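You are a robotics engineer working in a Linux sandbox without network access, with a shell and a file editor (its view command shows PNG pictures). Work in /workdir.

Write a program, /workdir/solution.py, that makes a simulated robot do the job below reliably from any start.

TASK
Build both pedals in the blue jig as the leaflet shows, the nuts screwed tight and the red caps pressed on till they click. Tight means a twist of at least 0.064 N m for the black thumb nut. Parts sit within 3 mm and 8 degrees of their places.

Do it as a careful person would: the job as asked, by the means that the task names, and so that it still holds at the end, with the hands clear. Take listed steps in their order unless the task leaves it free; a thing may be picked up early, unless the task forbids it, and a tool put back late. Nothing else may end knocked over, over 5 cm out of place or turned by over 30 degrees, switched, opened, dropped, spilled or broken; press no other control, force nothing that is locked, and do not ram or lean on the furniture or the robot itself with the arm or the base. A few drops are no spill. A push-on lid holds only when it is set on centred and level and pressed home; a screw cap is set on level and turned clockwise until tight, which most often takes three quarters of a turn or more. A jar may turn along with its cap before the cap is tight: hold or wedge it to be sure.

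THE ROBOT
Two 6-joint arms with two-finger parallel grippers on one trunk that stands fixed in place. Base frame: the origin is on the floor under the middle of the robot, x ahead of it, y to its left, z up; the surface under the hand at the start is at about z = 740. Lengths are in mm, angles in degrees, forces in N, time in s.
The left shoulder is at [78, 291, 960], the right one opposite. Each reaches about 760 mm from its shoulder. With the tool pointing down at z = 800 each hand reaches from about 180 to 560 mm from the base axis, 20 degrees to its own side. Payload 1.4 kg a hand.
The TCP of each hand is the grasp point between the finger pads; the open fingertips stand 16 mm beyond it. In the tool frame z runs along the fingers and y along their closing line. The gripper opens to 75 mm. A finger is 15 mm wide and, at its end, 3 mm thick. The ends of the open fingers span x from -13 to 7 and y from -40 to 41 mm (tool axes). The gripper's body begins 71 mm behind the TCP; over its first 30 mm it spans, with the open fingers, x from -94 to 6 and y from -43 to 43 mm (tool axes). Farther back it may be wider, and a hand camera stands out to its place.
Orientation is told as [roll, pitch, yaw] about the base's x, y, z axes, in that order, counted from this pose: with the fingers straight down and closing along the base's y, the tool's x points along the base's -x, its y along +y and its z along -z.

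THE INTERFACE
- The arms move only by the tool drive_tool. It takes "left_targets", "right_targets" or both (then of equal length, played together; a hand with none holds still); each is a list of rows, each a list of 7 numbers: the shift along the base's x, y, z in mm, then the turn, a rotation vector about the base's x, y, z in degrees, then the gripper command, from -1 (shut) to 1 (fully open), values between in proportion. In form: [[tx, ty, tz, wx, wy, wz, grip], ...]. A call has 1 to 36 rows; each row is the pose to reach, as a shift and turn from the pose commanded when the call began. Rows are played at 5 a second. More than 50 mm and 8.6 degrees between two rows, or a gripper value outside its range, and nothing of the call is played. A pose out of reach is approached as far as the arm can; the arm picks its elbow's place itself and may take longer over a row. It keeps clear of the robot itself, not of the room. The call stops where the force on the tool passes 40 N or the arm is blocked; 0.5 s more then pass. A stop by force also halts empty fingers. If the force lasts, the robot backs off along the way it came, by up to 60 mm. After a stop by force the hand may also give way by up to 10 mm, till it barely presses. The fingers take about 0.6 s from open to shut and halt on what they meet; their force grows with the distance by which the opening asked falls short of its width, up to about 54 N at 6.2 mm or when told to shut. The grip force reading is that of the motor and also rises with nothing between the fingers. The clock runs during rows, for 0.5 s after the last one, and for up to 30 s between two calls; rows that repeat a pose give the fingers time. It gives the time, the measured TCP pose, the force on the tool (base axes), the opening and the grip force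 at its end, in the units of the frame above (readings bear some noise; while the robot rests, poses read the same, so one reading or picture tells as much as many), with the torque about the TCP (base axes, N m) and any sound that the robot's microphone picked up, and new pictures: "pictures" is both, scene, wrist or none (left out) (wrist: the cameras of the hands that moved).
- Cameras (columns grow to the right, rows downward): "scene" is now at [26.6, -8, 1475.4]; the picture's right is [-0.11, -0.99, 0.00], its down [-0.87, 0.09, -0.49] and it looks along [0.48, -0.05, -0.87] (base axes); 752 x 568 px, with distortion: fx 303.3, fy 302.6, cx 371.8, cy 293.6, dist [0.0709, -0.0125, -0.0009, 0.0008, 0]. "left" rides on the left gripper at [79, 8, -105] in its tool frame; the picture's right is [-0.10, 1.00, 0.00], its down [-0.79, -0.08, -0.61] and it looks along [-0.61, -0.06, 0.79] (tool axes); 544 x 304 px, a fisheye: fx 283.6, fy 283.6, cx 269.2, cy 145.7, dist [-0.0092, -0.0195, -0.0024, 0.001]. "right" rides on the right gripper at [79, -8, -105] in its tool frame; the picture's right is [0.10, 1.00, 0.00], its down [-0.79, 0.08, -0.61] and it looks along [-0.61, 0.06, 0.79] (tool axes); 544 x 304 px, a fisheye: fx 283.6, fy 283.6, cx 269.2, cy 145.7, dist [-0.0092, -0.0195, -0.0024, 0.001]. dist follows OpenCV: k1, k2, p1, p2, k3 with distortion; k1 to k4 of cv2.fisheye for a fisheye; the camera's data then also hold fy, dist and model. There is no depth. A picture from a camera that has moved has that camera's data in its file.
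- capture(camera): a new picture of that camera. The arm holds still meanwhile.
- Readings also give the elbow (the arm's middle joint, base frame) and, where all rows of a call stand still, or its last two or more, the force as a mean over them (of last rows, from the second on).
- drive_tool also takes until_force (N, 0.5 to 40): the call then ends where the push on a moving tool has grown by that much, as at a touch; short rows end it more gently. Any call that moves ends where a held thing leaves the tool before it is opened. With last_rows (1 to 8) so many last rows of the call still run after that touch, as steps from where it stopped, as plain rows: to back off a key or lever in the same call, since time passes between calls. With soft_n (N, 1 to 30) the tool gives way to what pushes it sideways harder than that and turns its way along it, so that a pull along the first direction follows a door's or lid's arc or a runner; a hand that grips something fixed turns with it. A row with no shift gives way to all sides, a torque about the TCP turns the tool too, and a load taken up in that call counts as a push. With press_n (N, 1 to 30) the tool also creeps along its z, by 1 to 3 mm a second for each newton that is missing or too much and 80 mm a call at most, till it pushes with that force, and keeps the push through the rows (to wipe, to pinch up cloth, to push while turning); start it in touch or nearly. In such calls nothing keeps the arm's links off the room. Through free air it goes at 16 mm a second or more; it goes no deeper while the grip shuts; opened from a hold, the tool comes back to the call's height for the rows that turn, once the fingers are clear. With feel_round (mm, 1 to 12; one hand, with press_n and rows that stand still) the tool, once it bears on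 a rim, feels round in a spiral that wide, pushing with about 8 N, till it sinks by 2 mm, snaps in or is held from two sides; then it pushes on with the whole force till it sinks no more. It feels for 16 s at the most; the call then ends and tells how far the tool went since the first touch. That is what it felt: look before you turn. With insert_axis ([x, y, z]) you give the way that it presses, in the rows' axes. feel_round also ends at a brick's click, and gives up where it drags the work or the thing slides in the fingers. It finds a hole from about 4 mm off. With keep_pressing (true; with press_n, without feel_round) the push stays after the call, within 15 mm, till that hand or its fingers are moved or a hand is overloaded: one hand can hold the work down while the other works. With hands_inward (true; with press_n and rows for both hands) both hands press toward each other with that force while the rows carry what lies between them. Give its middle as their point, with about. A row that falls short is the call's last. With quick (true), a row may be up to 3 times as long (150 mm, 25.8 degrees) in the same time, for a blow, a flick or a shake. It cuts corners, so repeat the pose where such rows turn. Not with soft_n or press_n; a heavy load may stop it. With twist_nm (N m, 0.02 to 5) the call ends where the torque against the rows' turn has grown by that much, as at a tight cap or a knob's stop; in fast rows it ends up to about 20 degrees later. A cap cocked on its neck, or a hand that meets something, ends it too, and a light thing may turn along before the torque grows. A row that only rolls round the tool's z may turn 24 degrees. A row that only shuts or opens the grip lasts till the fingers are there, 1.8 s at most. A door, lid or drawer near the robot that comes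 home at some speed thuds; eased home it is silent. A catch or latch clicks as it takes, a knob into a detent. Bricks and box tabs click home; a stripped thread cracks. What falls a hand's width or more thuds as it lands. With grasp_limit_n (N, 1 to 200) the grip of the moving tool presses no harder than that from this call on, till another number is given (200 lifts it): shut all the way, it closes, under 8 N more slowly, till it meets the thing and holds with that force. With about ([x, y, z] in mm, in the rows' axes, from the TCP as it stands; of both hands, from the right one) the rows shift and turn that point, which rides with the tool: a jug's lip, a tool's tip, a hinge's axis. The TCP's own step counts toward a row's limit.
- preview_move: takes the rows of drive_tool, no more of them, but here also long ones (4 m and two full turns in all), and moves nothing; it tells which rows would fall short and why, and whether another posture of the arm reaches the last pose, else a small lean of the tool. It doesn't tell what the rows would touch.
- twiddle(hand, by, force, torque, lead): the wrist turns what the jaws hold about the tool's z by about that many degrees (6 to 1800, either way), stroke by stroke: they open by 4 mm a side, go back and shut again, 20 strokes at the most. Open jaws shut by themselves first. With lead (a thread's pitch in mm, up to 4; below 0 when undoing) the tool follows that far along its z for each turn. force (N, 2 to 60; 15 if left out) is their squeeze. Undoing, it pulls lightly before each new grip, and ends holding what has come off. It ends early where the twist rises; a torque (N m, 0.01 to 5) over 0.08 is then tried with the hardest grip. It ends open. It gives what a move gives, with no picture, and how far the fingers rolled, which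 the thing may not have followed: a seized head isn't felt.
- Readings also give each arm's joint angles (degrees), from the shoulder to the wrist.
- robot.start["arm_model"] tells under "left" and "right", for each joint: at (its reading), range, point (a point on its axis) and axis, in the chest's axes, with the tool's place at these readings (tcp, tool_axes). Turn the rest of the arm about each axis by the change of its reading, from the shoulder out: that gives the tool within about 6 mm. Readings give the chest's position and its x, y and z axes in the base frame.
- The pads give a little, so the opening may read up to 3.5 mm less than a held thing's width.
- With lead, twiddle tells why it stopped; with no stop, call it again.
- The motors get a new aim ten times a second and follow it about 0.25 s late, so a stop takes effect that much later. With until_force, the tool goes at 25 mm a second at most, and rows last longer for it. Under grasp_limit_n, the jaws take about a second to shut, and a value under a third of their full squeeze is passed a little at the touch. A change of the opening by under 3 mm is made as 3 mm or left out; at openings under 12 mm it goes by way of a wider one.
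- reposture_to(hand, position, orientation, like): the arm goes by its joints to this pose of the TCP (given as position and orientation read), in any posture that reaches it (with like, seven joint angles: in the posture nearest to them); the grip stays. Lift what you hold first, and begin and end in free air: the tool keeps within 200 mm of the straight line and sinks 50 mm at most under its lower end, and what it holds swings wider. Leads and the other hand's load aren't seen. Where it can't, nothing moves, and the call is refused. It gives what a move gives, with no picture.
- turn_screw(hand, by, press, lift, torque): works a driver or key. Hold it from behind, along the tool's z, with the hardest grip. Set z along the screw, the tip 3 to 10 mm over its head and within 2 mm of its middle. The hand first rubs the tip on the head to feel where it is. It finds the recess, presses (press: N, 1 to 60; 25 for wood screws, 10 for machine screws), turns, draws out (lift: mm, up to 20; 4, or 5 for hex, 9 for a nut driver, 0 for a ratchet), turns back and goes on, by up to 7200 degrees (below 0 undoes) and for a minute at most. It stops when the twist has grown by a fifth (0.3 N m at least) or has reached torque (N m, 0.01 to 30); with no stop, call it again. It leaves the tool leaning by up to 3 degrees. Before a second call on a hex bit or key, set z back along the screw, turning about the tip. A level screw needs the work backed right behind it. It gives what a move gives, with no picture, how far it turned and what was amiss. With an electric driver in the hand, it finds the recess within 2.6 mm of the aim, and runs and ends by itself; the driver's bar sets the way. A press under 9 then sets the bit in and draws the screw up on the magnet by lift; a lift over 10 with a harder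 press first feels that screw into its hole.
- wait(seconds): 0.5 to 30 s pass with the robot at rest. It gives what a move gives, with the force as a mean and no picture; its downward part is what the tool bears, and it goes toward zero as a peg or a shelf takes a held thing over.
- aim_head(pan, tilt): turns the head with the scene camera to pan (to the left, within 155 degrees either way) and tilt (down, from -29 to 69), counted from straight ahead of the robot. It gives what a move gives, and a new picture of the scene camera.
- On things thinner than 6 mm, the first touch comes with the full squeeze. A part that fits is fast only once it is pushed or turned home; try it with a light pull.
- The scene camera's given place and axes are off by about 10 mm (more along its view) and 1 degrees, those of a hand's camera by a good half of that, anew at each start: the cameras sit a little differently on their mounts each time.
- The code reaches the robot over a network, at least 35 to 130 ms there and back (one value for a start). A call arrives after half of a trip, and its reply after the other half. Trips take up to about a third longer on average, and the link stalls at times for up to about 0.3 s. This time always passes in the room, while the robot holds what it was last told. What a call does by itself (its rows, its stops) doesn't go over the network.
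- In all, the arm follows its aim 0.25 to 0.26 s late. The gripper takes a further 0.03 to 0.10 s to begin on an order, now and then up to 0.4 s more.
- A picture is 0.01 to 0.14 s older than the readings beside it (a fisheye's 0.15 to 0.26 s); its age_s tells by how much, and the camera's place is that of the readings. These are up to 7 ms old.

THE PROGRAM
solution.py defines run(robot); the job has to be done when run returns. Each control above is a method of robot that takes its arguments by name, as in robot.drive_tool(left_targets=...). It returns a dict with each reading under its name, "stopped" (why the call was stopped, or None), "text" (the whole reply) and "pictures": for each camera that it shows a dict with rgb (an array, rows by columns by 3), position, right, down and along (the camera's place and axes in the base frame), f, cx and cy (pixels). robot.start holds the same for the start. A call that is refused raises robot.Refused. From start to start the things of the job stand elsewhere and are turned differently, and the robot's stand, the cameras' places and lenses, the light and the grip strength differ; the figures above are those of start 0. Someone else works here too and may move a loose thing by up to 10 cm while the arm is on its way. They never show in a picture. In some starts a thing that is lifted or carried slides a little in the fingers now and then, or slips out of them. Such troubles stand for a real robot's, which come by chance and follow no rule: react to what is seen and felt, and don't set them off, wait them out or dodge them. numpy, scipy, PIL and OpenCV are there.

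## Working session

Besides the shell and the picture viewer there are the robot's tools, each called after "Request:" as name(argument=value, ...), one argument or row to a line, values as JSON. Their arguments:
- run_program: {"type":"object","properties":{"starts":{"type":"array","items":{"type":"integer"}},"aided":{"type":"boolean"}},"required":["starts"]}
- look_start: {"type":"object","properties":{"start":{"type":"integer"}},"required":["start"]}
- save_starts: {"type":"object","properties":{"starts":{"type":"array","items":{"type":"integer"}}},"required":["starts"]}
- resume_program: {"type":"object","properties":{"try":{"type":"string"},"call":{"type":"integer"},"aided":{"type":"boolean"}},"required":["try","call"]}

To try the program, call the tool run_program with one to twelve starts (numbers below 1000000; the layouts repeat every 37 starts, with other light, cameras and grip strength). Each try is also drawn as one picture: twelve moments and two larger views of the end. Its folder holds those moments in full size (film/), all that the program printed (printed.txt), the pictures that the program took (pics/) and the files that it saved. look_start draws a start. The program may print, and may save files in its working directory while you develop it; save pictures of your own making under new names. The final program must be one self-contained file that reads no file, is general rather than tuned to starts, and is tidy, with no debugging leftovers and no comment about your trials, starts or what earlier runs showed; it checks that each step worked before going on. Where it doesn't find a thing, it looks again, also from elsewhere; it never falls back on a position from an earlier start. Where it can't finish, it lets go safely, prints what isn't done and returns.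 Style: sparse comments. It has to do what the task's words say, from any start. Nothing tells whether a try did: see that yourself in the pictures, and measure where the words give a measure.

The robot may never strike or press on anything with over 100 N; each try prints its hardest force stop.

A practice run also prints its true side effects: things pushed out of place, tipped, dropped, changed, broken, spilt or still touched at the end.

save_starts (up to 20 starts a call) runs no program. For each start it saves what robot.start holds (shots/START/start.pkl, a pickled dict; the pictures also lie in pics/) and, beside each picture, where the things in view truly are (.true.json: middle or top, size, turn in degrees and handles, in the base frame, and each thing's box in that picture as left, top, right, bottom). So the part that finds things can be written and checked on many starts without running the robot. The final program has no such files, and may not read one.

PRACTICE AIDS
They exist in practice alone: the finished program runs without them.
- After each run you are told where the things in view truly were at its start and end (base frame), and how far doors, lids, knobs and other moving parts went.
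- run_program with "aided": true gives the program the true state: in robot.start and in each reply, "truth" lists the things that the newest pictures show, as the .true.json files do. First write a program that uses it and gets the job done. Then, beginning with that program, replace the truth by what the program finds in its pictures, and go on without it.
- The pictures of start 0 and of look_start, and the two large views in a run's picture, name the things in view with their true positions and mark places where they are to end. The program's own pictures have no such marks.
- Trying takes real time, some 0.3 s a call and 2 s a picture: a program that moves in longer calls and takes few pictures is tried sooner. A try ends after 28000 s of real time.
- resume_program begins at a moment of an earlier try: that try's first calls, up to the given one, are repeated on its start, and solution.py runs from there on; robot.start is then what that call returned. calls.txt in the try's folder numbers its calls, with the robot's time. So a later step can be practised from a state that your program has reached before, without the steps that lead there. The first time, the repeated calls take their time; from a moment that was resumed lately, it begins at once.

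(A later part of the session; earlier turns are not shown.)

Request:
run_program(
  starts=[0,4,13,19],
  aided=true,
)

```text
start 0: the program ran to its end; ended at 544 s after 195 calls; force stops 0; side effects: none; picture: runs/022_start0/film.png
truly, at the start (base frame, mm): pedal spindle middle [435.0, 255.0, 814.0], turned -90.0 degrees; green shaft seal middle [332.0, 130.0, 764.0], turned -90.0 degrees; large pedal bearing middle [332.0, 20.0, 765.0], turned -90.0 degrees; pedal body middle [512.0, 190.0, 796.0], turned -90.0 degrees; small pedal bearing middle [332.0, 185.0, 765.0], turned -90.0 degrees; brass bush middle [332.0, 75.0, 766.0], turned -90.0 degrees; amber reflector middle [420.0, 140.0, 782.0], turned -90.0 degrees; amber reflector middle [420.0, 195.0, 782.0], turned -90.0 degrees; pedal spindle middle [435.0, -305.0, 814.0], turned -90.0 degrees; green shaft seal middle [332.0, -180.0, 764.0], turned -90.0 degrees; large pedal bearing middle [332.0, -70.0, 765.0], turned -90.0 degrees; pedal body middle [380.0, -207.0, 792.0], turned -99.0 degrees; small pedal bearing middle [332.0, -235.0, 765.0], turned -90.0 degrees; brass bush middle [332.0, -125.0, 766.0], turned -90.0 degrees; amber reflector middle [420.0, -190.0, 782.0], turned -90.0 degrees; amber reflector middle [420.0, -245.0, 782.0], turned -90.0 degrees
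truly, at the end (base frame, mm): pedal spindle middle [482.0, 39.0, 816.0], turned -89.0 degrees; green shaft seal middle [423.0, 58.0, 754.0], turned -96.0 degrees; large pedal bearing middle [332.0, 20.0, 765.0], turned -90.0 degrees; pedal body middle [512.0, 190.0, 796.0], turned -90.0 degrees; small pedal bearing middle [332.0, 185.0, 765.0], turned -90.0 degrees; brass bush middle [332.0, 75.0, 766.0], turned -90.0 degrees; amber reflector middle [420.0, 140.0, 782.0], turned -90.0 degrees; amber reflector middle [420.0, 195.0, 782.0], turned -90.0 degrees; pedal spindle middle [482.0, -89.0, 816.0], turned -90.0 degrees; green shaft seal middle [461.0, -95.0, 774.0], turned -93.0 degrees; large pedal bearing middle [332.0, -70.0, 765.0], turned -90.0 degrees; pedal body middle [380.0, -207.0, 792.0], turned -99.0 degrees; small pedal bearing middle [332.0, -235.0, 765.0], turned -90.0 degrees; brass bush middle [332.0, -125.0, 766.0], turned -90.0 degrees; amber reflector middle [420.0, -190.0, 782.0], turned -90.0 degrees; amber reflector middle [420.0, -245.0, 782.0], turned -90.0 degrees
Trying again: the spindle slipped out of the fingers
Trying again: the seal slipped out of the fingers
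Trying again: the fingers did not get the seal
Trying again: the fingers did not get the seal
Giving up: the fingers did not get the seal
Trying again: the seal slipped out of the fingers
Trying again: the fingers did not get the seal
Trying again: the fingers did not get the seal
Giving up: the fingers did not get the seal
Not fitted: large bearing, large bearing, bush, bush, small bearing, small bearing, nut, nut, reflector, reflector, reflector, reflector, body, body, cap, cap

start 4: the program ran to its end; ended at 646 s after 229 calls; force stops 0; side effects: none; picture: runs/022_start4/film.png
truly, at the start (base frame, mm): pedal spindle middle [435.0, 305.0, 814.0], turned -90.0 degrees; green shaft seal middle [332.0, 180.0, 764.0], turned -90.0 degrees; large pedal bearing middle [332.0, 70.0, 765.0], turned -90.0 degrees; pedal body middle [512.0, 240.0, 796.0], turned -90.0 degrees; small pedal bearing middle [332.0, 235.0, 765.0], turned -90.0 degrees; brass bush middle [332.0, 125.0, 766.0], turned -90.0 degrees; amber reflector middle [420.0, 190.0, 782.0], turned -90.0 degrees; amber reflector middle [420.0, 245.0, 782.0], turned -90.0 degrees; pedal spindle middle [435.0, -255.0, 814.0], turned -90.0 degrees; green shaft seal middle [332.0, -130.0, 764.0], turned -90.0 degrees; large pedal bearing middle [332.0, -20.0, 765.0], turned -90.0 degrees; pedal body middle [487.0, -156.0, 793.0], turned 140.0 degrees; small pedal bearing middle [332.0, -185.0, 765.0], turned -90.0 degrees; brass bush middle [332.0, -75.0, 766.0], turned -90.0 degrees; amber reflector middle [420.0, -140.0, 782.0], turned -90.0 degrees; amber reflector middle [420.0, -195.0, 782.0], turned -90.0 degrees
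truly, at the end (base frame, mm): pedal spindle middle [482.0, 89.0, 816.0], turned -87.0 degrees; green shaft seal middle [366.0, 165.0, 754.0], turned -99.0 degrees; large pedal bearing middle [332.0, 70.0, 765.0], turned -90.0 degrees; pedal body middle [512.0, 223.0, 798.0], turned -86.0 degrees; small pedal bearing middle [332.0, 235.0, 765.0], turned -90.0 degrees; brass bush middle [332.0, 125.0, 766.0], turned -90.0 degrees; amber reflector middle [420.0, 190.0, 782.0], turned -90.0 degrees; amber reflector middle [420.0, 245.0, 782.0], turned -90.0 degrees; pedal spindle middle [482.0, -39.0, 816.0], turned -89.0 degrees; green shaft seal middle [416.0, -31.0, 754.0], turned 14.0 degrees; large pedal bearing middle [332.0, -20.0, 765.0], turned -90.0 degrees; pedal body middle [487.0, -156.0, 793.0], turned 140.0 degrees; small pedal bearing middle [332.0, -185.0, 765.0], turned -90.0 degrees; brass bush middle [332.0, -75.0, 766.0], turned -90.0 degrees; amber reflector middle [420.0, -140.0, 782.0], turned -90.0 degrees; amber reflector middle [420.0, -195.0, 782.0], turned -90.0 degrees
Trying again: the spindle slipped out of the fingers
Trying again: the seal slipped out of the fingers
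Trying again: the fingers did not get the seal
Trying again: the fingers did not get the seal
Giving up: the fingers did not get the seal
Trying again: the seal slipped out of the fingers
Trying again: the fingers did not get the seal
Trying again: the fingers did not get the seal
Giving up: the fingers did not get the seal
Not fitted: large bearing, large bearing, bush, bush, small bearing, small bearing, nut, nut, reflector, reflector, reflector, reflector, body, body, cap, cap

start 13: the program ran to its end; ended at 551 s after 191 calls; force stops 3, the hardest at 50 N; side effects: none; picture: runs/022_start13/film.png
truly, at the start (base frame, mm): pedal spindle middle [385.0, 305.0, 814.0], turned -90.0 degrees; green shaft seal middle [282.0, 180.0, 764.0], turned -90.0 degrees; large pedal bearing middle [282.0, 70.0, 765.0], turned -90.0 degrees; pedal body middle [328.0, 172.0, 792.0], turned 92.0 degrees; small pedal bearing middle [282.0, 235.0, 765.0], turned -90.0 degrees; brass bush middle [282.0, 125.0, 766.0], turned -90.0 degrees; amber reflector middle [370.0, 190.0, 782.0], turned -90.0 degrees; amber reflector middle [370.0, 245.0, 782.0], turned -90.0 degrees; pedal spindle middle [385.0, -255.0, 814.0], turned -90.0 degrees; green shaft seal middle [282.0, -130.0, 764.0], turned -90.0 degrees; large pedal bearing middle [282.0, -20.0, 765.0], turned -90.0 degrees; pedal body middle [432.0, -276.0, 792.0], turned 75.0 degrees; small pedal bearing middle [282.0, -185.0, 765.0], turned -90.0 degrees; brass bush middle [282.0, -75.0, 766.0], turned -90.0 degrees; amber reflector middle [370.0, -140.0, 782.0], turned -90.0 degrees; amber reflector middle [370.0, -195.0, 782.0], turned -90.0 degrees
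truly, at the end (base frame, mm): pedal spindle middle [432.0, 89.0, 816.0], turned 29.0 degrees; green shaft seal middle [261.0, 204.0, 754.0], turned 180.0 degrees; large pedal bearing middle [282.0, 70.0, 765.0], turned -90.0 degrees; pedal body middle [328.0, 172.0, 792.0], turned 92.0 degrees; small pedal bearing middle [282.0, 235.0, 765.0], turned -90.0 degrees; brass bush middle [282.0, 125.0, 766.0], turned -90.0 degrees; amber reflector middle [370.0, 190.0, 782.0], turned -90.0 degrees; amber reflector middle [370.0, 245.0, 782.0], turned -90.0 degrees; pedal spindle middle [432.0, -39.0, 816.0], turned -90.0 degrees; green shaft seal middle [308.0, -93.0, 754.0], turned -113.0 degrees; large pedal bearing middle [282.0, -20.0, 765.0], turned -90.0 degrees; pedal body middle [432.0, -276.0, 792.0], turned 75.0 degrees; small pedal bearing middle [282.0, -185.0, 765.0], turned -90.0 degrees; brass bush middle [282.0, -75.0, 766.0], turned -87.0 degrees; amber reflector middle [370.0, -140.0, 782.0], turned -90.0 degrees; amber reflector middle [370.0, -195.0, 782.0], turned -90.0 degrees
Trying again: the spindle slipped out of the fingers
Trying again: the seal slipped out of the fingers
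Trying again: the fingers did not get the seal
Trying again: the fingers did not get the seal
Giving up: the fingers did not get the seal
Trying again: the seal slipped out of the fingers
Trying again: the fingers did not get the seal
Trying again: the fingers did not get the seal
Giving up: the fingers did not get the seal
Not fitted: large bearing, large bearing, bush, bush, small bearing, small bearing, nut, nut, reflector, reflector, reflector, reflector, body, body, cap, cap

start 19: the program ran to its end; ended at 492 s after 173 calls; force stops 0; side effects: none; picture: runs/022_start19/film.png
truly, at the start (base frame, mm): pedal spindle middle [485.0, 305.0, 814.0], turned -90.0 degrees; green shaft seal middle [382.0, 180.0, 764.0], turned -90.0 degrees; large pedal bearing middle [382.0, 70.0, 765.0], turned -90.0 degrees; pedal body middle [597.0, 175.0, 792.0], turned 90.0 degrees; small pedal bearing middle [382.0, 235.0, 765.0], turned -90.0 degrees; brass bush middle [382.0, 125.0, 766.0], turned -90.0 degrees; amber reflector middle [470.0, 190.0, 782.0], turned -90.0 degrees; amber reflector middle [470.0, 245.0, 782.0], turned -90.0 degrees; pedal spindle middle [485.0, -255.0, 814.0], turned -90.0 degrees; green shaft seal middle [382.0, -130.0, 764.0], turned -90.0 degrees; large pedal bearing middle [382.0, -20.0, 765.0], turned -90.0 degrees; pedal body middle [437.0, -14.0, 792.0], turned -109.0 degrees; small pedal bearing middle [382.0, -185.0, 765.0], turned -90.0 degrees; brass bush middle [382.0, -75.0, 766.0], turned -90.0 degrees; amber reflector middle [470.0, -140.0, 782.0], turned -90.0 degrees; amber reflector middle [470.0, -195.0, 782.0], turned -90.0 degrees
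truly, at the end (base frame, mm): pedal spindle middle [409.0, 208.0, 758.0], turned -166.0 degrees; green shaft seal middle [406.0, 198.0, 762.0], turned -76.0 degrees; large pedal bearing middle [382.0, 70.0, 765.0], turned -90.0 degrees; pedal body middle [597.0, 175.0, 792.0], turned 90.0 degrees; small pedal bearing middle [382.0, 235.0, 765.0], turned -90.0 degrees; brass bush middle [382.0, 125.0, 766.0], turned -90.0 degrees; amber reflector middle [470.0, 190.0, 782.0], turned -90.0 degrees; amber reflector middle [470.0, 245.0, 782.0], turned -90.0 degrees; pedal spindle middle [532.0, -39.0, 816.0], turned -90.0 degrees; green shaft seal middle [520.0, -58.0, 783.0], turned -90.0 degrees; large pedal bearing middle [382.0, -20.0, 765.0], turned -90.0 degrees; pedal body middle [437.0, -14.0, 792.0], turned -109.0 degrees; small pedal bearing middle [382.0, -185.0, 765.0], turned -90.0 degrees; brass bush middle [382.0, -75.0, 766.0], turned -90.0 degrees; amber reflector middle [470.0, -140.0, 782.0], turned -90.0 degrees; amber reflector middle [470.0, -195.0, 782.0], turned -90.0 degrees
Trying again: the spindle slipped out of the fingers
Trying again: the fingers did not get the spindle
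Trying again: the fingers did not get the spindle
Giving up: the fingers did not get the spindle
Trying again: the seal slipped out of the fingers
Trying again: the fingers did not get the seal
Trying again: the fingers did not get the seal
Giving up: there is no way to carry the seal
Not fitted: large bearing, large bearing, bush, bush, seal, small bearing, small bearing, nut, nut, reflector, reflector, reflector, reflector, body, body, cap, cap
```

```bash
cd /workdir; ls; ls runs | tail -20; cat /tmp/all.txt | tail -60; ps aux | grep python | head
```

```text
__pycache__
bak
dev
e1.py
lg.sh
mk.sh
mont.py
o1.txt
o2.txt
off
pics
runs
shots
solution.py
src
start0
sv.py
t1.py
t10.py
t11.py
t12.py
t13.py
t14.py
t15.py
t16.py
t17.py
t18.py
t2.py
t3.py
t4.py
t5.py
t6.py
t7.py
t8.py
t9.py
tab.py
tab2.py
v.py
017_start32
017_start7
017_start8
018_start32
019_start0
019_start1
019_start19
019_start4
020_start1
020_start13
020_start19
020_start4
021_start47
021_start52
021_start56
021_start60
022_start0
022_start13
022_start19
022_start4
stub 2  placed 20 of 20 sim t 1202 cpu 47 looks 196 {'WORLD coll': 31, 'set down': 4}
stub 3  placed 20 of 20 sim t 1129 cpu 41 looks 173 {'WORLD coll': 92, 'set down': 1}
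stub 15  placed 20 of 20 sim t 1386 cpu 79 looks 217 {'WORLD coll': 107, 'set down': 6}
stub 33  placed 20 of 20 sim t 1236 cpu 41 looks 190 {'WORLD coll': 106, 'set down': 2}
stub 11  placed 20 of 20 sim t 1190 cpu 71 looks 187 {'WORLD coll': 96, 'set down': 3}
stub 8  placed 20 of 20 sim t 1185 cpu 88 looks 187 {'WORLD coll': 47, 'set down': 4}
stub 9  placed 20 of 20 sim t 1187 cpu 60 looks 187 {'WORLD coll': 96, 'set down': 3}
stub 22  placed 20 of 20 sim t 1138 cpu 68 looks 180 {'WORLD coll': 44, 'set down': 2}
stub 26  placed 20 of 20 sim t 1084 cpu 31 looks 166 {'WORLD coll': 44}
stub 30  placed 20 of 20 sim t 1097 cpu 40 looks 173 {'WORLD coll': 31, 'set down': 1}
stub 31  placed 20 of 20 sim t 1154 cpu 44 looks 181 {'WORLD coll': 74, 'set down': 1}
stub 32  placed 20 of 20 sim t 1195 cpu 61 looks 193 {'WORLD coll': 36, 'set down': 4}
stub 24  placed 20 of 20 sim t 1028 cpu 29 looks 158 {'WORLD coll': 34}
stub 14  placed 20 of 20 sim t 1086 cpu 70 looks 172 {'WORLD coll': 40, 'set down': 3}
stub 16  placed 20 of 20 sim t 1070 cpu 27 looks 165 {'WORLD coll': 39, 'set down': 1}
agent     7392  0.0  0.1   5260  4156 ?        SN   11:21   0:00 bash -c for a in 2 3 15 33 11 8 9 22 26 30 31 32 24 14 16 17 6 7 10 23 19 34 35 36 29 0 4 5 12 13 18 21 27 28 1 20; do timeout 900 python3 dev/sim.py stub $a 2>&1 | tail -n 6 | grep -v "^Both"; done
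agent     7533  0.0  0.0   7696  3196 ?        SN   11:41   0:00 timeout 900 python3 dev/sim.py stub 17
agent     7669  0.0  0.0   4320  2676 ?        S    11:42   0:00 grep python
```

```bash
cd /workdir; wc -l src/*.py; cat mk.sh; cat lg.sh; cat dev/x7.py
```

```text
   243 src/a_geometry.py
   131 src/b_model.py
   321 src/c_vision.py
   252 src/d_arm.py
   260 src/e_plan.py
   106 src/f_cell.py
   286 src/g_find.py
   220 src/h_work.py
   342 src/i_steps.py
    47 src/z_run.py
  2208 total
#!/bin/bash
# mk.sh [dev|final] [main file] [state file]
cd /workdir
if [ "$1" = final ]; then cat src/[a-z]_*.py | grep -v '#DEV' > solution.py
else cat src/[a-y]_*.py dev/hooks.py ${2:-src/z_run.py} > solution.py
 if [ -n "$3" ]; then python3 -c "import zlib,base64,sys; print('STATE=%r'%base64.b64encode(zlib.compress(open('$3','rb').read())))" >> solution.py; else echo "STATE=None" >> solution.py; fi
fi
python3 -m py_compile solution.py && wc -l solution.py
#!/bin/bash
# lg.sh run_start [from-call to-call] : compact log
f=/workdir/runs/$1/log.txt
if [ -z "$2" ]; then grep -v -E '^  #|^    miss |checkpoint|^pick|^  shut|^later|^  STOP|  raised|  hunt|missing\?' $f | sed -E 's/ gap [0-9.]+ F/ F/; s/ to\[[-0-9. ]*\]//; s/ r[0-9]+\)/)/' | cut -c1-150
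else awk -v a=$2 -v b=$3 '{ if (match($0,/[ (]c[0-9]+ /)) c=substr($0,RSTART+2,RLENGTH-3)+0; if (c>=a && c<=b) print }' $f | cut -c1-185; fi
exec_src=None
_rng=np.random.default_rng(5)
DROP=[None]
_move=Cell.move
def _dropping(self,hand,goal,gap=None):
    part=hand.load
    if part is not None and DROP[0] is part:
        DROP[0]=None
        path=free_path(hand,goal,Room(self.obstacles()),hand.shape(hand.gap).carrying(part,part.pose))
        k=int(_rng.uniform(0,1)*(len(path)-1)+.5)
        if k: hand.drive(path[:k],pace=30)
        say('STAGED DROP',part.kind,f1(where(part).p),'k %d/%d'%(k,len(path)),stamp(self))
        hand.load=None; hand.drive([],min(75,hand.width+30),dwell=1); hand.drive([hand.pose.shifted(Z*(0))],dwell=2); hand.load=part
        hand.load=None; part.solids=SHAPES[part.kind]; part.put(where(part),spread(1.5,3)); part.trusted=False
        raise Trouble('the %s slipped out of the fingers'%part.kind)
    return _move(self,hand,goal,gap)
Cell.move=_dropping
def tighten(cell,nut): pass
NAMES={'spindle':'pedal spindle','seal':'green shaft seal','large bearing':'large pedal bearing','body':'pedal body','small bearing':'small pedal bearing','bush':'brass bush','nut':'black thumb nut','reflector':'amber reflector','cap':'red dust cap'}
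def build(cell):
    global _rng
    _rng=np.random.default_rng(int(abs(cell.robot.start['left_position'][0]*10)))
    persist(cell, allot)
    checkpoint(cell)
    dead=[]
    for k, kind in enumerate(STEPS):
        if kind=='cap': continue
        parts = sorted([part for part in cell.parts if part.kind == kind], key=lambda part: part.seat.home.p[1], reverse=k % 2 == 1)
        if kind=='reflector': parts=parts[::3]
        for part in parts:
            if part.done or any(part.seat.pedal is d for d in dead): continue
            early=kind in('spindle','seal','large bearing','body')
            DROP[0]=part if kind!='body' and (not early or part.seat.home.p[1]>0 or dead) else None
            try: persist(cell, install, part, tries=4); say('RESULT ok',kind,stamp(cell))
            except Trouble:
                say('RESULT FAILED',kind,stamp(cell))
                for hand in cell.hands:
                    if hand.load is not None:
                        with contextlib.suppress(Trouble): put_away(cell,hand)
                if kind not in('nut','reflector'): dead.append(part.seat.pedal)
                cell.parts[:]=[p for p in cell.parts if p.trusted]
            DROP[0]=None
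            checkpoint(cell)
            if cell.robot.time>1650: return
```

```bash
cd /workdir; cat src/a_geometry.py src/b_model.py
```

```text
import contextlib
import functools
import itertools

import cv2
import numpy as np
from scipy.spatial import ConvexHull

X, Y, Z = np.eye(3)


def unit(v):
    return v / (np.linalg.norm(v, axis=-1, keepdims=True) + 1e-12)


def rot(w):
    return cv2.Rodrigues(np.asarray(w, float))[0]


def rotvec(R):
    w = np.array([R[2, 1] - R[1, 2], R[0, 2] - R[2, 0], R[1, 0] - R[0, 1]]) / 2
    s, c = np.linalg.norm(w), (np.trace(R) - 1) / 2
    if c < -0.99:
        return cv2.Rodrigues(np.ascontiguousarray(R))[0].ravel()
    return w if s < 1e-9 else w * np.arctan2(s, c) / s


def turn(axis, degrees):
    return rot(np.asarray(axis, float) * np.radians(degrees))


def angle(a, b):
    return float(np.degrees(np.arccos(np.clip(unit(a) @ unit(b), -1, 1))))


def wrap(degrees, period=360):
    return (degrees + period / 2) % period - period / 2


def swing(a, b):
    """The shortest rotation that takes direction a to direction b."""
    return turn(unit(np.cross(a, b)), angle(a, b))


def square(R):
    u, _, v = np.linalg.svd(R)
    return u @ v


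def spread(shift, degrees):
    """Covariance of a pose from standard deviations in mm and degrees."""
    return np.diag(np.r_[np.broadcast_to(shift, 3), np.radians(np.broadcast_to(degrees, 3))] ** 2)


def lever(r):
    """Maps a small motion (shift, turn) about one point to that about a point r away."""
    A = np.eye(6)
    A[:3, 3:] = [[0, r[2], -r[1]], [-r[2], 0, r[0]], [r[1], -r[0], 0]]
    return A


def hinged(r, shift, degrees):
    """Covariance of a pose that turns about a point r away from its origin."""
    return lever(-r) @ spread(shift, degrees) @ lever(-r).T


def both(R):
    return np.kron(np.eye(2), R)


class Pose:
    def __init__(self, p=(0, 0, 0), R=None):
        self.p = np.array(p, float)
        self.R = np.eye(3) if R is None else R

    def __matmul__(self, other):
        if isinstance(other, Pose):
            return Pose(self.p + self.R @ other.p, self.R @ other.R)
        return np.asarray(other, float) @ self.R.T + self.p

    def inv(self):
        return Pose(-self.p @ self.R, self.R.T)

    def local(self, points):
        return (points - self.p) @ self.R

    def moved(self, x):
        return Pose(self.p + x[:3], rot(x[3:]) @ self.R)

    def shifted(self, d):
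        return Pose(self.p + d, self.R)

    def turned(self, R, about):
        return Pose(about + R @ (self.p - about), R @ self.R)

    def minus(self, other):
        return np.r_[self.p - other.p, rotvec(self.R @ other.R.T)]

    @property
    def axis(self):
        return self.R[:, 2]

    @property
    def yaw(self):
        return float(np.degrees(np.arctan2(self.R[1, 0] - self.R[0, 1], self.R[0, 0] + self.R[1, 1])))


class Block:
    """A convex solid, given by its corners."""

    def __init__(self, corners, stuff, seen=True):
        self.corners = np.array(corners, float)
        self.stuff, self.seen = stuff, seen
        hull = ConvexHull(self.corners)
        eq = hull.equations
        self.planes = eq[np.unique(np.round(eq, 4) + 0.0, axis=0, return_index=True)[1]]
        edges = {}
        for i, (face, around) in enumerate(zip(hull.simplices, hull.neighbors)):
            for k, j in enumerate(around):
                if eq[i, :3] @ eq[j, :3] < 0.9999:
                    edges[tuple(sorted(np.delete(face, k)))] = (eq[i], eq[j])
        order = sorted(edges)
        self.ends = self.corners[np.array(order)]
        self.sides = np.array([edges[e] for e in order])
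        self.centre = (self.corners.min(0) + self.corners.max(0)) / 2
        self.radius = np.linalg.norm(self.corners - self.centre, axis=1).max()
        self.outlines = {}

    def outline(self, eye, step):
        if step not in self.outlines:
            span = self.ends[:, 1] - self.ends[:, 0]
            count = np.maximum(1, np.linalg.norm(span, axis=1) / step + 0.13).astype(int)
            edge = np.repeat(np.arange(len(count)), count)
            t = np.concatenate([(np.arange(n) + 0.5) / n for n in count])
            self.outlines[step] = self.ends[edge, 0] + span[edge] * t[:, None], unit(span)[edge], edge
        points, tangents, edge = self.outlines[step]
        return points, tangents, ((self.sides @ np.r_[eye, 1]).max(1) > 0)[edge]

    def cast(self, eye, rays):
        slope = rays @ self.planes[:, :3].T
        slope[np.abs(slope) < 1e-12] = 1e-12
        t = -(self.planes @ np.r_[eye, 1]) / slope
        entry = np.where(slope < 0, t, -np.inf)
        face, near = entry.argmax(1), entry.max(1)
        near[(near > np.where(slope > 0, t, np.inf).min(1)) | (near < 0)] = np.inf
        return near, self.planes[face, :3], np.full(len(rays), self.stuff)

    def distance(self, points):
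        out = points @ self.planes[:, :3].T + self.planes[:, 3]
        if len(self.planes) == 6:
            return np.where(out.max(1) > 0, np.linalg.norm(np.maximum(out, 0), axis=1), out.max(1))
        return out.max(1)

    def skin(self, step):
        return self.outline(self.centre, step)[0]


def box(x, y, z, stuff, seen=True):
    return Block([(a, b, c) for a in x for b in y for c in z], stuff, seen)


def prism(polygon, z, stuff):
    return Block([(a, b, c) for a, b in polygon for c in z], stuff)


def hexagon(flats, x=0.0, y=0.0):
    a = np.radians(np.arange(30, 390, 60))
    return np.c_[np.cos(a), np.sin(a)] * flats / np.sqrt(3) + (x, y)


class Turned:
    """A solid of revolution about z. Its profile runs (r, z[, stuff]) from the bottom outward, up and back in."""

    def __init__(self, profile, stuff, at=(0, 0), seen=True):
        self.at = np.array([at[0], at[1], 0.0])
        self.seen = seen
        self.stuffs = np.array([p[2] if len(p) > 2 else stuff for p in profile[:-1]])
        self.profile = np.array([p[:2] for p in profile], float)
        (self.r0, self.z0), (self.r1, self.z1) = self.profile[:-1].T, self.profile[1:].T
        self.normal = unit(np.c_[self.z1 - self.z0, self.r0 - self.r1])
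        self.flat = np.abs(self.z1 - self.z0) < 1e-9
        self.slope = (self.r1 - self.r0) / np.where(self.flat, 1, self.z1 - self.z0)
        self.low, self.high = self.profile[:, 1].min(), self.profile[:, 1].max()
        self.width = self.profile[:, 0].max()
        self.centre = self.at + Z * (self.low + self.high) / 2
        self.radius = np.hypot(self.width, (self.high - self.low) / 2)
        self.outlines = {}

    def outline(self, eye, step):
        if step not in self.outlines:
            rims = self.profile[:-1] if (self.profile[0] == self.profile[-1]).all() else self.profile
            points, tangents = [], []
            for r, z in rims[rims[:, 0] > 0]:
                a = np.linspace(0, 2 * np.pi, 4 * max(2, int(1.6 * r / step + 0.37)), endpoint=False)
                points.append(np.c_[r * np.cos(a), r * np.sin(a), 0 * a + z])
                tangents.append(np.c_[-np.sin(a), np.cos(a), 0 * a])
            count = np.where(self.flat | (self.z1 < self.z0), 0, (self.z1 - self.z0) / step + 0.63).astype(int)
            k = np.repeat(np.arange(len(count)), count)
            t = np.concatenate([(np.arange(n) + 0.5) / max(n, 1) for n in count])
            self.outlines[step] = np.vstack(points), np.vstack(tangents), k, t
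        points, tangents, k, t = self.outlines[step]
        e = eye - self.at
        z = self.z0[k] + t * (self.z1 - self.z0)[k]
        r = self.r0[k] + t * (self.r1 - self.r0)[k]
        c = (r + self.slope[k] * (e[2] - z)) / (np.hypot(e[0], e[1]) + 1e-9)
        half = np.arccos(np.clip(c, -1, 1))
        a = np.arctan2(e[1], e[0]) + np.r_[half, -half]
        r, z, s = np.tile(r, 2), np.tile(z, 2), np.tile(self.slope[k], 2)
        valid = np.r_[np.ones(len(points), bool), np.tile(np.abs(c) < 1, 2)]
        points = np.vstack([points, np.c_[r * np.cos(a), r * np.sin(a), z]])
        tangents = np.vstack([tangents, unit(np.c_[s * np.cos(a), s * np.sin(a), 1 + 0 * a])])
        return points + self.at, tangents, valid

    def cast(self, eye, rays):
        e = eye - self.at
        dx, dy, dz = rays.T[:, :, None]
        r_eye = self.r0 + self.slope * (e[2] - self.z0)
        a = dx * dx + dy * dy - (self.slope * dz) ** 2 + 1e-12
        b = e[0] * dx + e[1] * dy - r_eye * self.slope * dz
        disc = b * b - a * (e[0] ** 2 + e[1] ** 2 - r_eye ** 2)
        t = (-b - np.sign(self.z1 - self.z0) * np.sqrt(np.maximum(disc, 0))) / a
        t = np.where(self.flat, (self.z0 - e[2]) / (dz + 1e-12), t)
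        x, y, z = e[0] + t * dx, e[1] + t * dy, e[2] + t * dz
        r = np.hypot(x, y)
        inside = np.where(self.flat, (r - self.r0) * (r - self.r1) <= 0,
                          (disc > 0) & ((z - self.z0) * (z - self.z1) <= 0))
        t = np.where(inside & (t > 0), t, np.inf)
        k, i = t.argmin(1), np.arange(len(rays))
        radial = self.normal[k, 0] / (r[i, k] + 1e-9)
        return t[i, k], np.c_[x[i, k] * radial, y[i, k] * radial, self.normal[k, 1]], self.stuffs[k]

    def distance(self, points):
        q = points - self.at
        r, z = np.hypot(q[:, 0], q[:, 1])[:, None], q[:, 2:]
        dr, dz = self.r1 - self.r0, self.z1 - self.z0
        t = np.clip(((r - self.r0) * dr + (z - self.z0) * dz) / (dr * dr + dz * dz), 0, 1)
        gap = np.hypot(r - self.r0 - t * dr, z - self.z0 - t * dz).min(1)
        crossed = ((self.z0 > z) != (self.z1 > z)) & (self.r0 + self.slope * (z - self.z0) > r)
        return np.where(crossed.sum(1) % 2 == 1, -gap, gap)

    def skin(self, step):
        sides = [self.outline(self.centre + 1e4 * d, step) for d in (X, Y)]
        return np.vstack([p[ok] for p, _, ok in sides])


# Shapes, in mm. The board's frame starts on its top, in the middle of the row of rings; x points to the jig.
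(OTHER, WOOD, MAT, BLUE, SOCKET, WHITE, STAND, GREEN, BRASS, STEEL, MIRROR, ALLOY, DARK, RED, AMBER, BLACK, ROSE,
 MAROON, DUSK, FINGER) = range(20)
COLOURS = np.array([  # lit from above, and on an upright face
    [(120, 120, 120), (120, 120, 120)],
    [(195, 165, 118), (95, 78, 48)],
    [(102, 120, 95), (70, 84, 64)],
    [(58, 95, 118), (50, 64, 66)],
    [(12, 25, 33), (12, 25, 33)],
    [(225, 218, 195), (135, 126, 110)],
    [(140, 108, 68), (58, 39, 19)],
    [(36, 105, 52), (22, 62, 32)],
    [(190, 145, 45), (125, 82, 17)],
    [(160, 151, 140), (112, 96, 72)],
    [(95, 92, 86), (72, 66, 56)],
    [(150, 145, 132), (108, 98, 80)],
    [(35, 32, 28), (35, 32, 28)],
    [(190, 44, 36), (155, 33, 26)],
    [(255, 175, 90), (180, 95, 28)],
    [(72, 67, 58), (26, 21, 15)],
    [(78, 18, 16), (78, 18, 16)],
    [(55, 10, 8), (55, 10, 8)],
    [(90, 50, 50), (60, 13, 9)],
    [(45, 42, 38), (38, 34, 29)]], float)

TABLE_HEIGHT = 740.0
THICKNESS = 12.0
BOARD_X, BOARD_Y = (-41.7, 216.5), (-314.0, 314.0)
AREA = np.array([(-115, -410), (390, 410)])  # where parts may lie
JIG_X, JIG_TOP, SOCKET_Y = 149.8, 20.0, 64.0
STAND_TOP = 10.0
RINGS = {  # place in the row, radius, bore, height, radius of its stand
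    'large bearing': (45, 10.6, 6.0, 7.0, 9.0),
    'bush': (100, 6.5, 3.7, 8.0, 5.6),
    'seal': (155, 11.5, 6.1, 4.0, 9.5),
    'small bearing': (210, 8.5, 3.65, 6.0, 7.0),
    'nut': (265, 8.1, 3.55, 11.0, 6.5)}
CHANNEL_Y = 36.9
CAP = [(0, 25, MAROON), (10.8, 25, MAROON), (10.8, 0), (13, 0), (13, 22), (10, 27), (0, 27)]
POST = [(10.75, JIG_TOP), (16.9, JIG_TOP), (16.9, 42), (13.3, 42), (10.75, 37)]


def pillar(radius, top, at):
    return Turned([(0, 0), (radius, 0), (radius, top), (0, top)], STAND, at)


def board_solids():
    outline = [(JIG_X + a * (31.7 - u), b * (124.7 - v)) for a in (1, -1) for b in (1, -1) for u, v in ((0, 3), (3, 0))]
    solids = [box(BOARD_X, BOARD_Y, (-THICKNESS, 0), WOOD), box((-90, 370), (-365, 365), (-22, -11.2), MAT, False),
              prism(outline, (0, JIG_TOP), BLUE)]
    for s in (1, -1):
        solids.append(prism(hexagon(17.4, JIG_X, s * SOCKET_Y), (JIG_TOP - 0.3, JIG_TOP + 0.02), SOCKET))
        solids += [Block([(JIG_X + a * x, s * SOCKET_Y + b * y, z) for x, z in POST for y in (32, 42)], WHITE)
                   for a in (1, -1) for b in (1, -1)]
        solids += [pillar(ring[4], STAND_TOP, (0, s * ring[0])) for ring in RINGS.values()]
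        solids += [box((76.5, 99.5), (s * y - 8, s * y + 8), (0, 18.2), STAND) for y in (165, 220)]
        solids.append(pillar(13.9, 12.9, (102.9, s * 280)))
        solids.append(Turned([(0, 0), (12.8, 0), (12.8, 4), (9.7, 4), (9.7, 9.2), (0, 9.2)], STAND, (179.7, s * 214.8)))
    return solids


def bench_solids():
    """The bench, and the room beside and behind the mat that the hands stay out of."""
    spans = [((-115, 700), (-620, 620), (-60, -THICKNESS)), ((345, 700), (-620, 620), (-60, 45)), ((420, 700), (-620, 620), (-60, 400))]
    for s in (1, -1):
        spans += [((-115, 700), (s * 425, s * 620), (-60, 25)), ((-300, 700), (s * 575, s * 800), (-60, 600))]
    return [box(*span, OTHER, False) for span in spans]


def ring_solids(kind, stuff, face=None, rim=1.3):
    _, r, bore, h, _ = RINGS[kind]
    top = [(r - rim, h, face), (bore + 1.3, h)] if face else []
    return [Turned([(bore, 0), (r, 0), (r, h), *top, (bore, h), (bore, 0)], stuff)]


def body_solids():
    solids = [Turned([(10.8, 0), (12.9, 0), (12.9, 9.1), (10.1, 11.7), (10.1, 62.1), (12.9, 64.3), (12.9, 76), (10.4, 76),
                      (10.4, 80), (8.65, 80, DARK), (8.65, 74, DARK), (6.6, 74, DARK), (6.6, 7), (10.8, 7), (10.8, 0)], ALLOY)]
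    for s in (1, -1):
        solids += [box((-6.55, 6.55), (s * 10, s * 30.1), z, ALLOY) for z in ((6.8, 12.5), (57.1, 63.1))]
        solids.append(box((-9.65, 9.65), (s * 30.1, s * 33.1), (4, 65.8), ALLOY))
        for a in (1, -1):
            solids.append(box((a * 7.3, a * 9.65), (s * 33.1, s * 40.7), (4, 65.8), ALLOY))
            solids.append(box((a * 5.1, a * 9.65), (s * 40.7, s * 43.15), (4, 65.8), ALLOY))
    return solids + [box((-7.3, 7.3), (s * 33.1, s * 40.7), (14, 65.7), DARK, False) for s in (1, -1)]


SHAPES = {
    'spindle': [prism(hexagon(17.1), (11.3, 20), MIRROR),
                Turned([(0, 0), (6.5, 0), (6.5, 11.3), (0, 11.3)], MIRROR),
                Turned([(0, 20), (5.85, 20), (5.85, 32), (5, 34), (3.5, 94), (3.5, 111), (3, 111), (3, 120), (0, 120)], MIRROR)],
    'seal': ring_solids('seal', GREEN),
    'large bearing': ring_solids('large bearing', STEEL, DARK),
    'body': body_solids(),
    'small bearing': ring_solids('small bearing', STEEL, ROSE, 0.9),
    'bush': ring_solids('bush', BRASS),
    'nut': ring_solids('nut', BLACK),
    'cap': [Turned(CAP, RED)],
    'reflector': [box((-6.85, 6.85), (-3.3, 3.3), (0, 59.7), AMBER)]}
SHADED = {'cap': [Turned(CAP, DUSK)]}  # as it looks between the fingers
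STRAYS = ('body', 'cap')  # these have no fixed place

HOMES = ([(kind, (0, s * ring[0], STAND_TOP)) for kind, ring in RINGS.items() for s in (1, -1)]
         + [('reflector', (88, s * y, 0)) for y in (165, 220) for s in (1, -1)]
         + [('spindle', (102.9, s * 280, 2)) for s in (1, -1)])


def finger_blocks(gap, slack=0.0):
    tip = [(6.3, 0, 14), (6.3, 2.8, 14), (-5.7, -0.15, 14), (-5.7, 2.5, 14)]
    middle = [(6.4, 0, -13.2), (6.4, 7.55, -13.2), (-29.4, 0.6, -13.2), (-29.4, 2.5 + 4 * slack, -13.2)]
    root = [(6.6, 0, -45.2), (6.6, 20.7, -45.2), (-58.9, 2.9, -45.2), (-58.9, 4.5 + 14 * slack, -45.2)]
    blocks = []
    for s in (1, -1):
        blocks += [Block((np.array(corners) + Y * gap / 2) * (1, s, 1), FINGER) for corners in (tip + middle, middle + root)]
        blocks.append(box((-90, 6.6 + slack), (s * gap / 2, s * (gap / 2 + 24 + slack)), (-61 - 9 * slack, -45.2), FINGER, False))
    return blocks


def finger_solids(gap):
    return finger_blocks(gap) + [box((-94, 6.5), (gap / 2 - 36, gap / 2 + 23), (-69, -57), FINGER, False),
                                 box((-94, 4), (-43, 43), (-101, -70), FINGER, False)]


def hand_solids(gap, lens):
    """The room that a hand takes, in its tool frame."""
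    camera = [lens @ (x, y, z) for x in (-13, 13) for y in (-13, 13) for z in (-23, 2)]
    bar = [np.add(end, (0, y, z)) for end in ((0, 0, -110), lens @ (0, 0, -12)) for y in (-6, 6) for z in (-6, 6)]
    return finger_blocks(gap, 1) + [box((-95, 7), (-44, 44), (-101, -69), FINGER), box((-90, 0), (-45, 45), (-270, -101), FINGER),
                                    Block(camera, FINGER), Block(bar, FINGER)]
```

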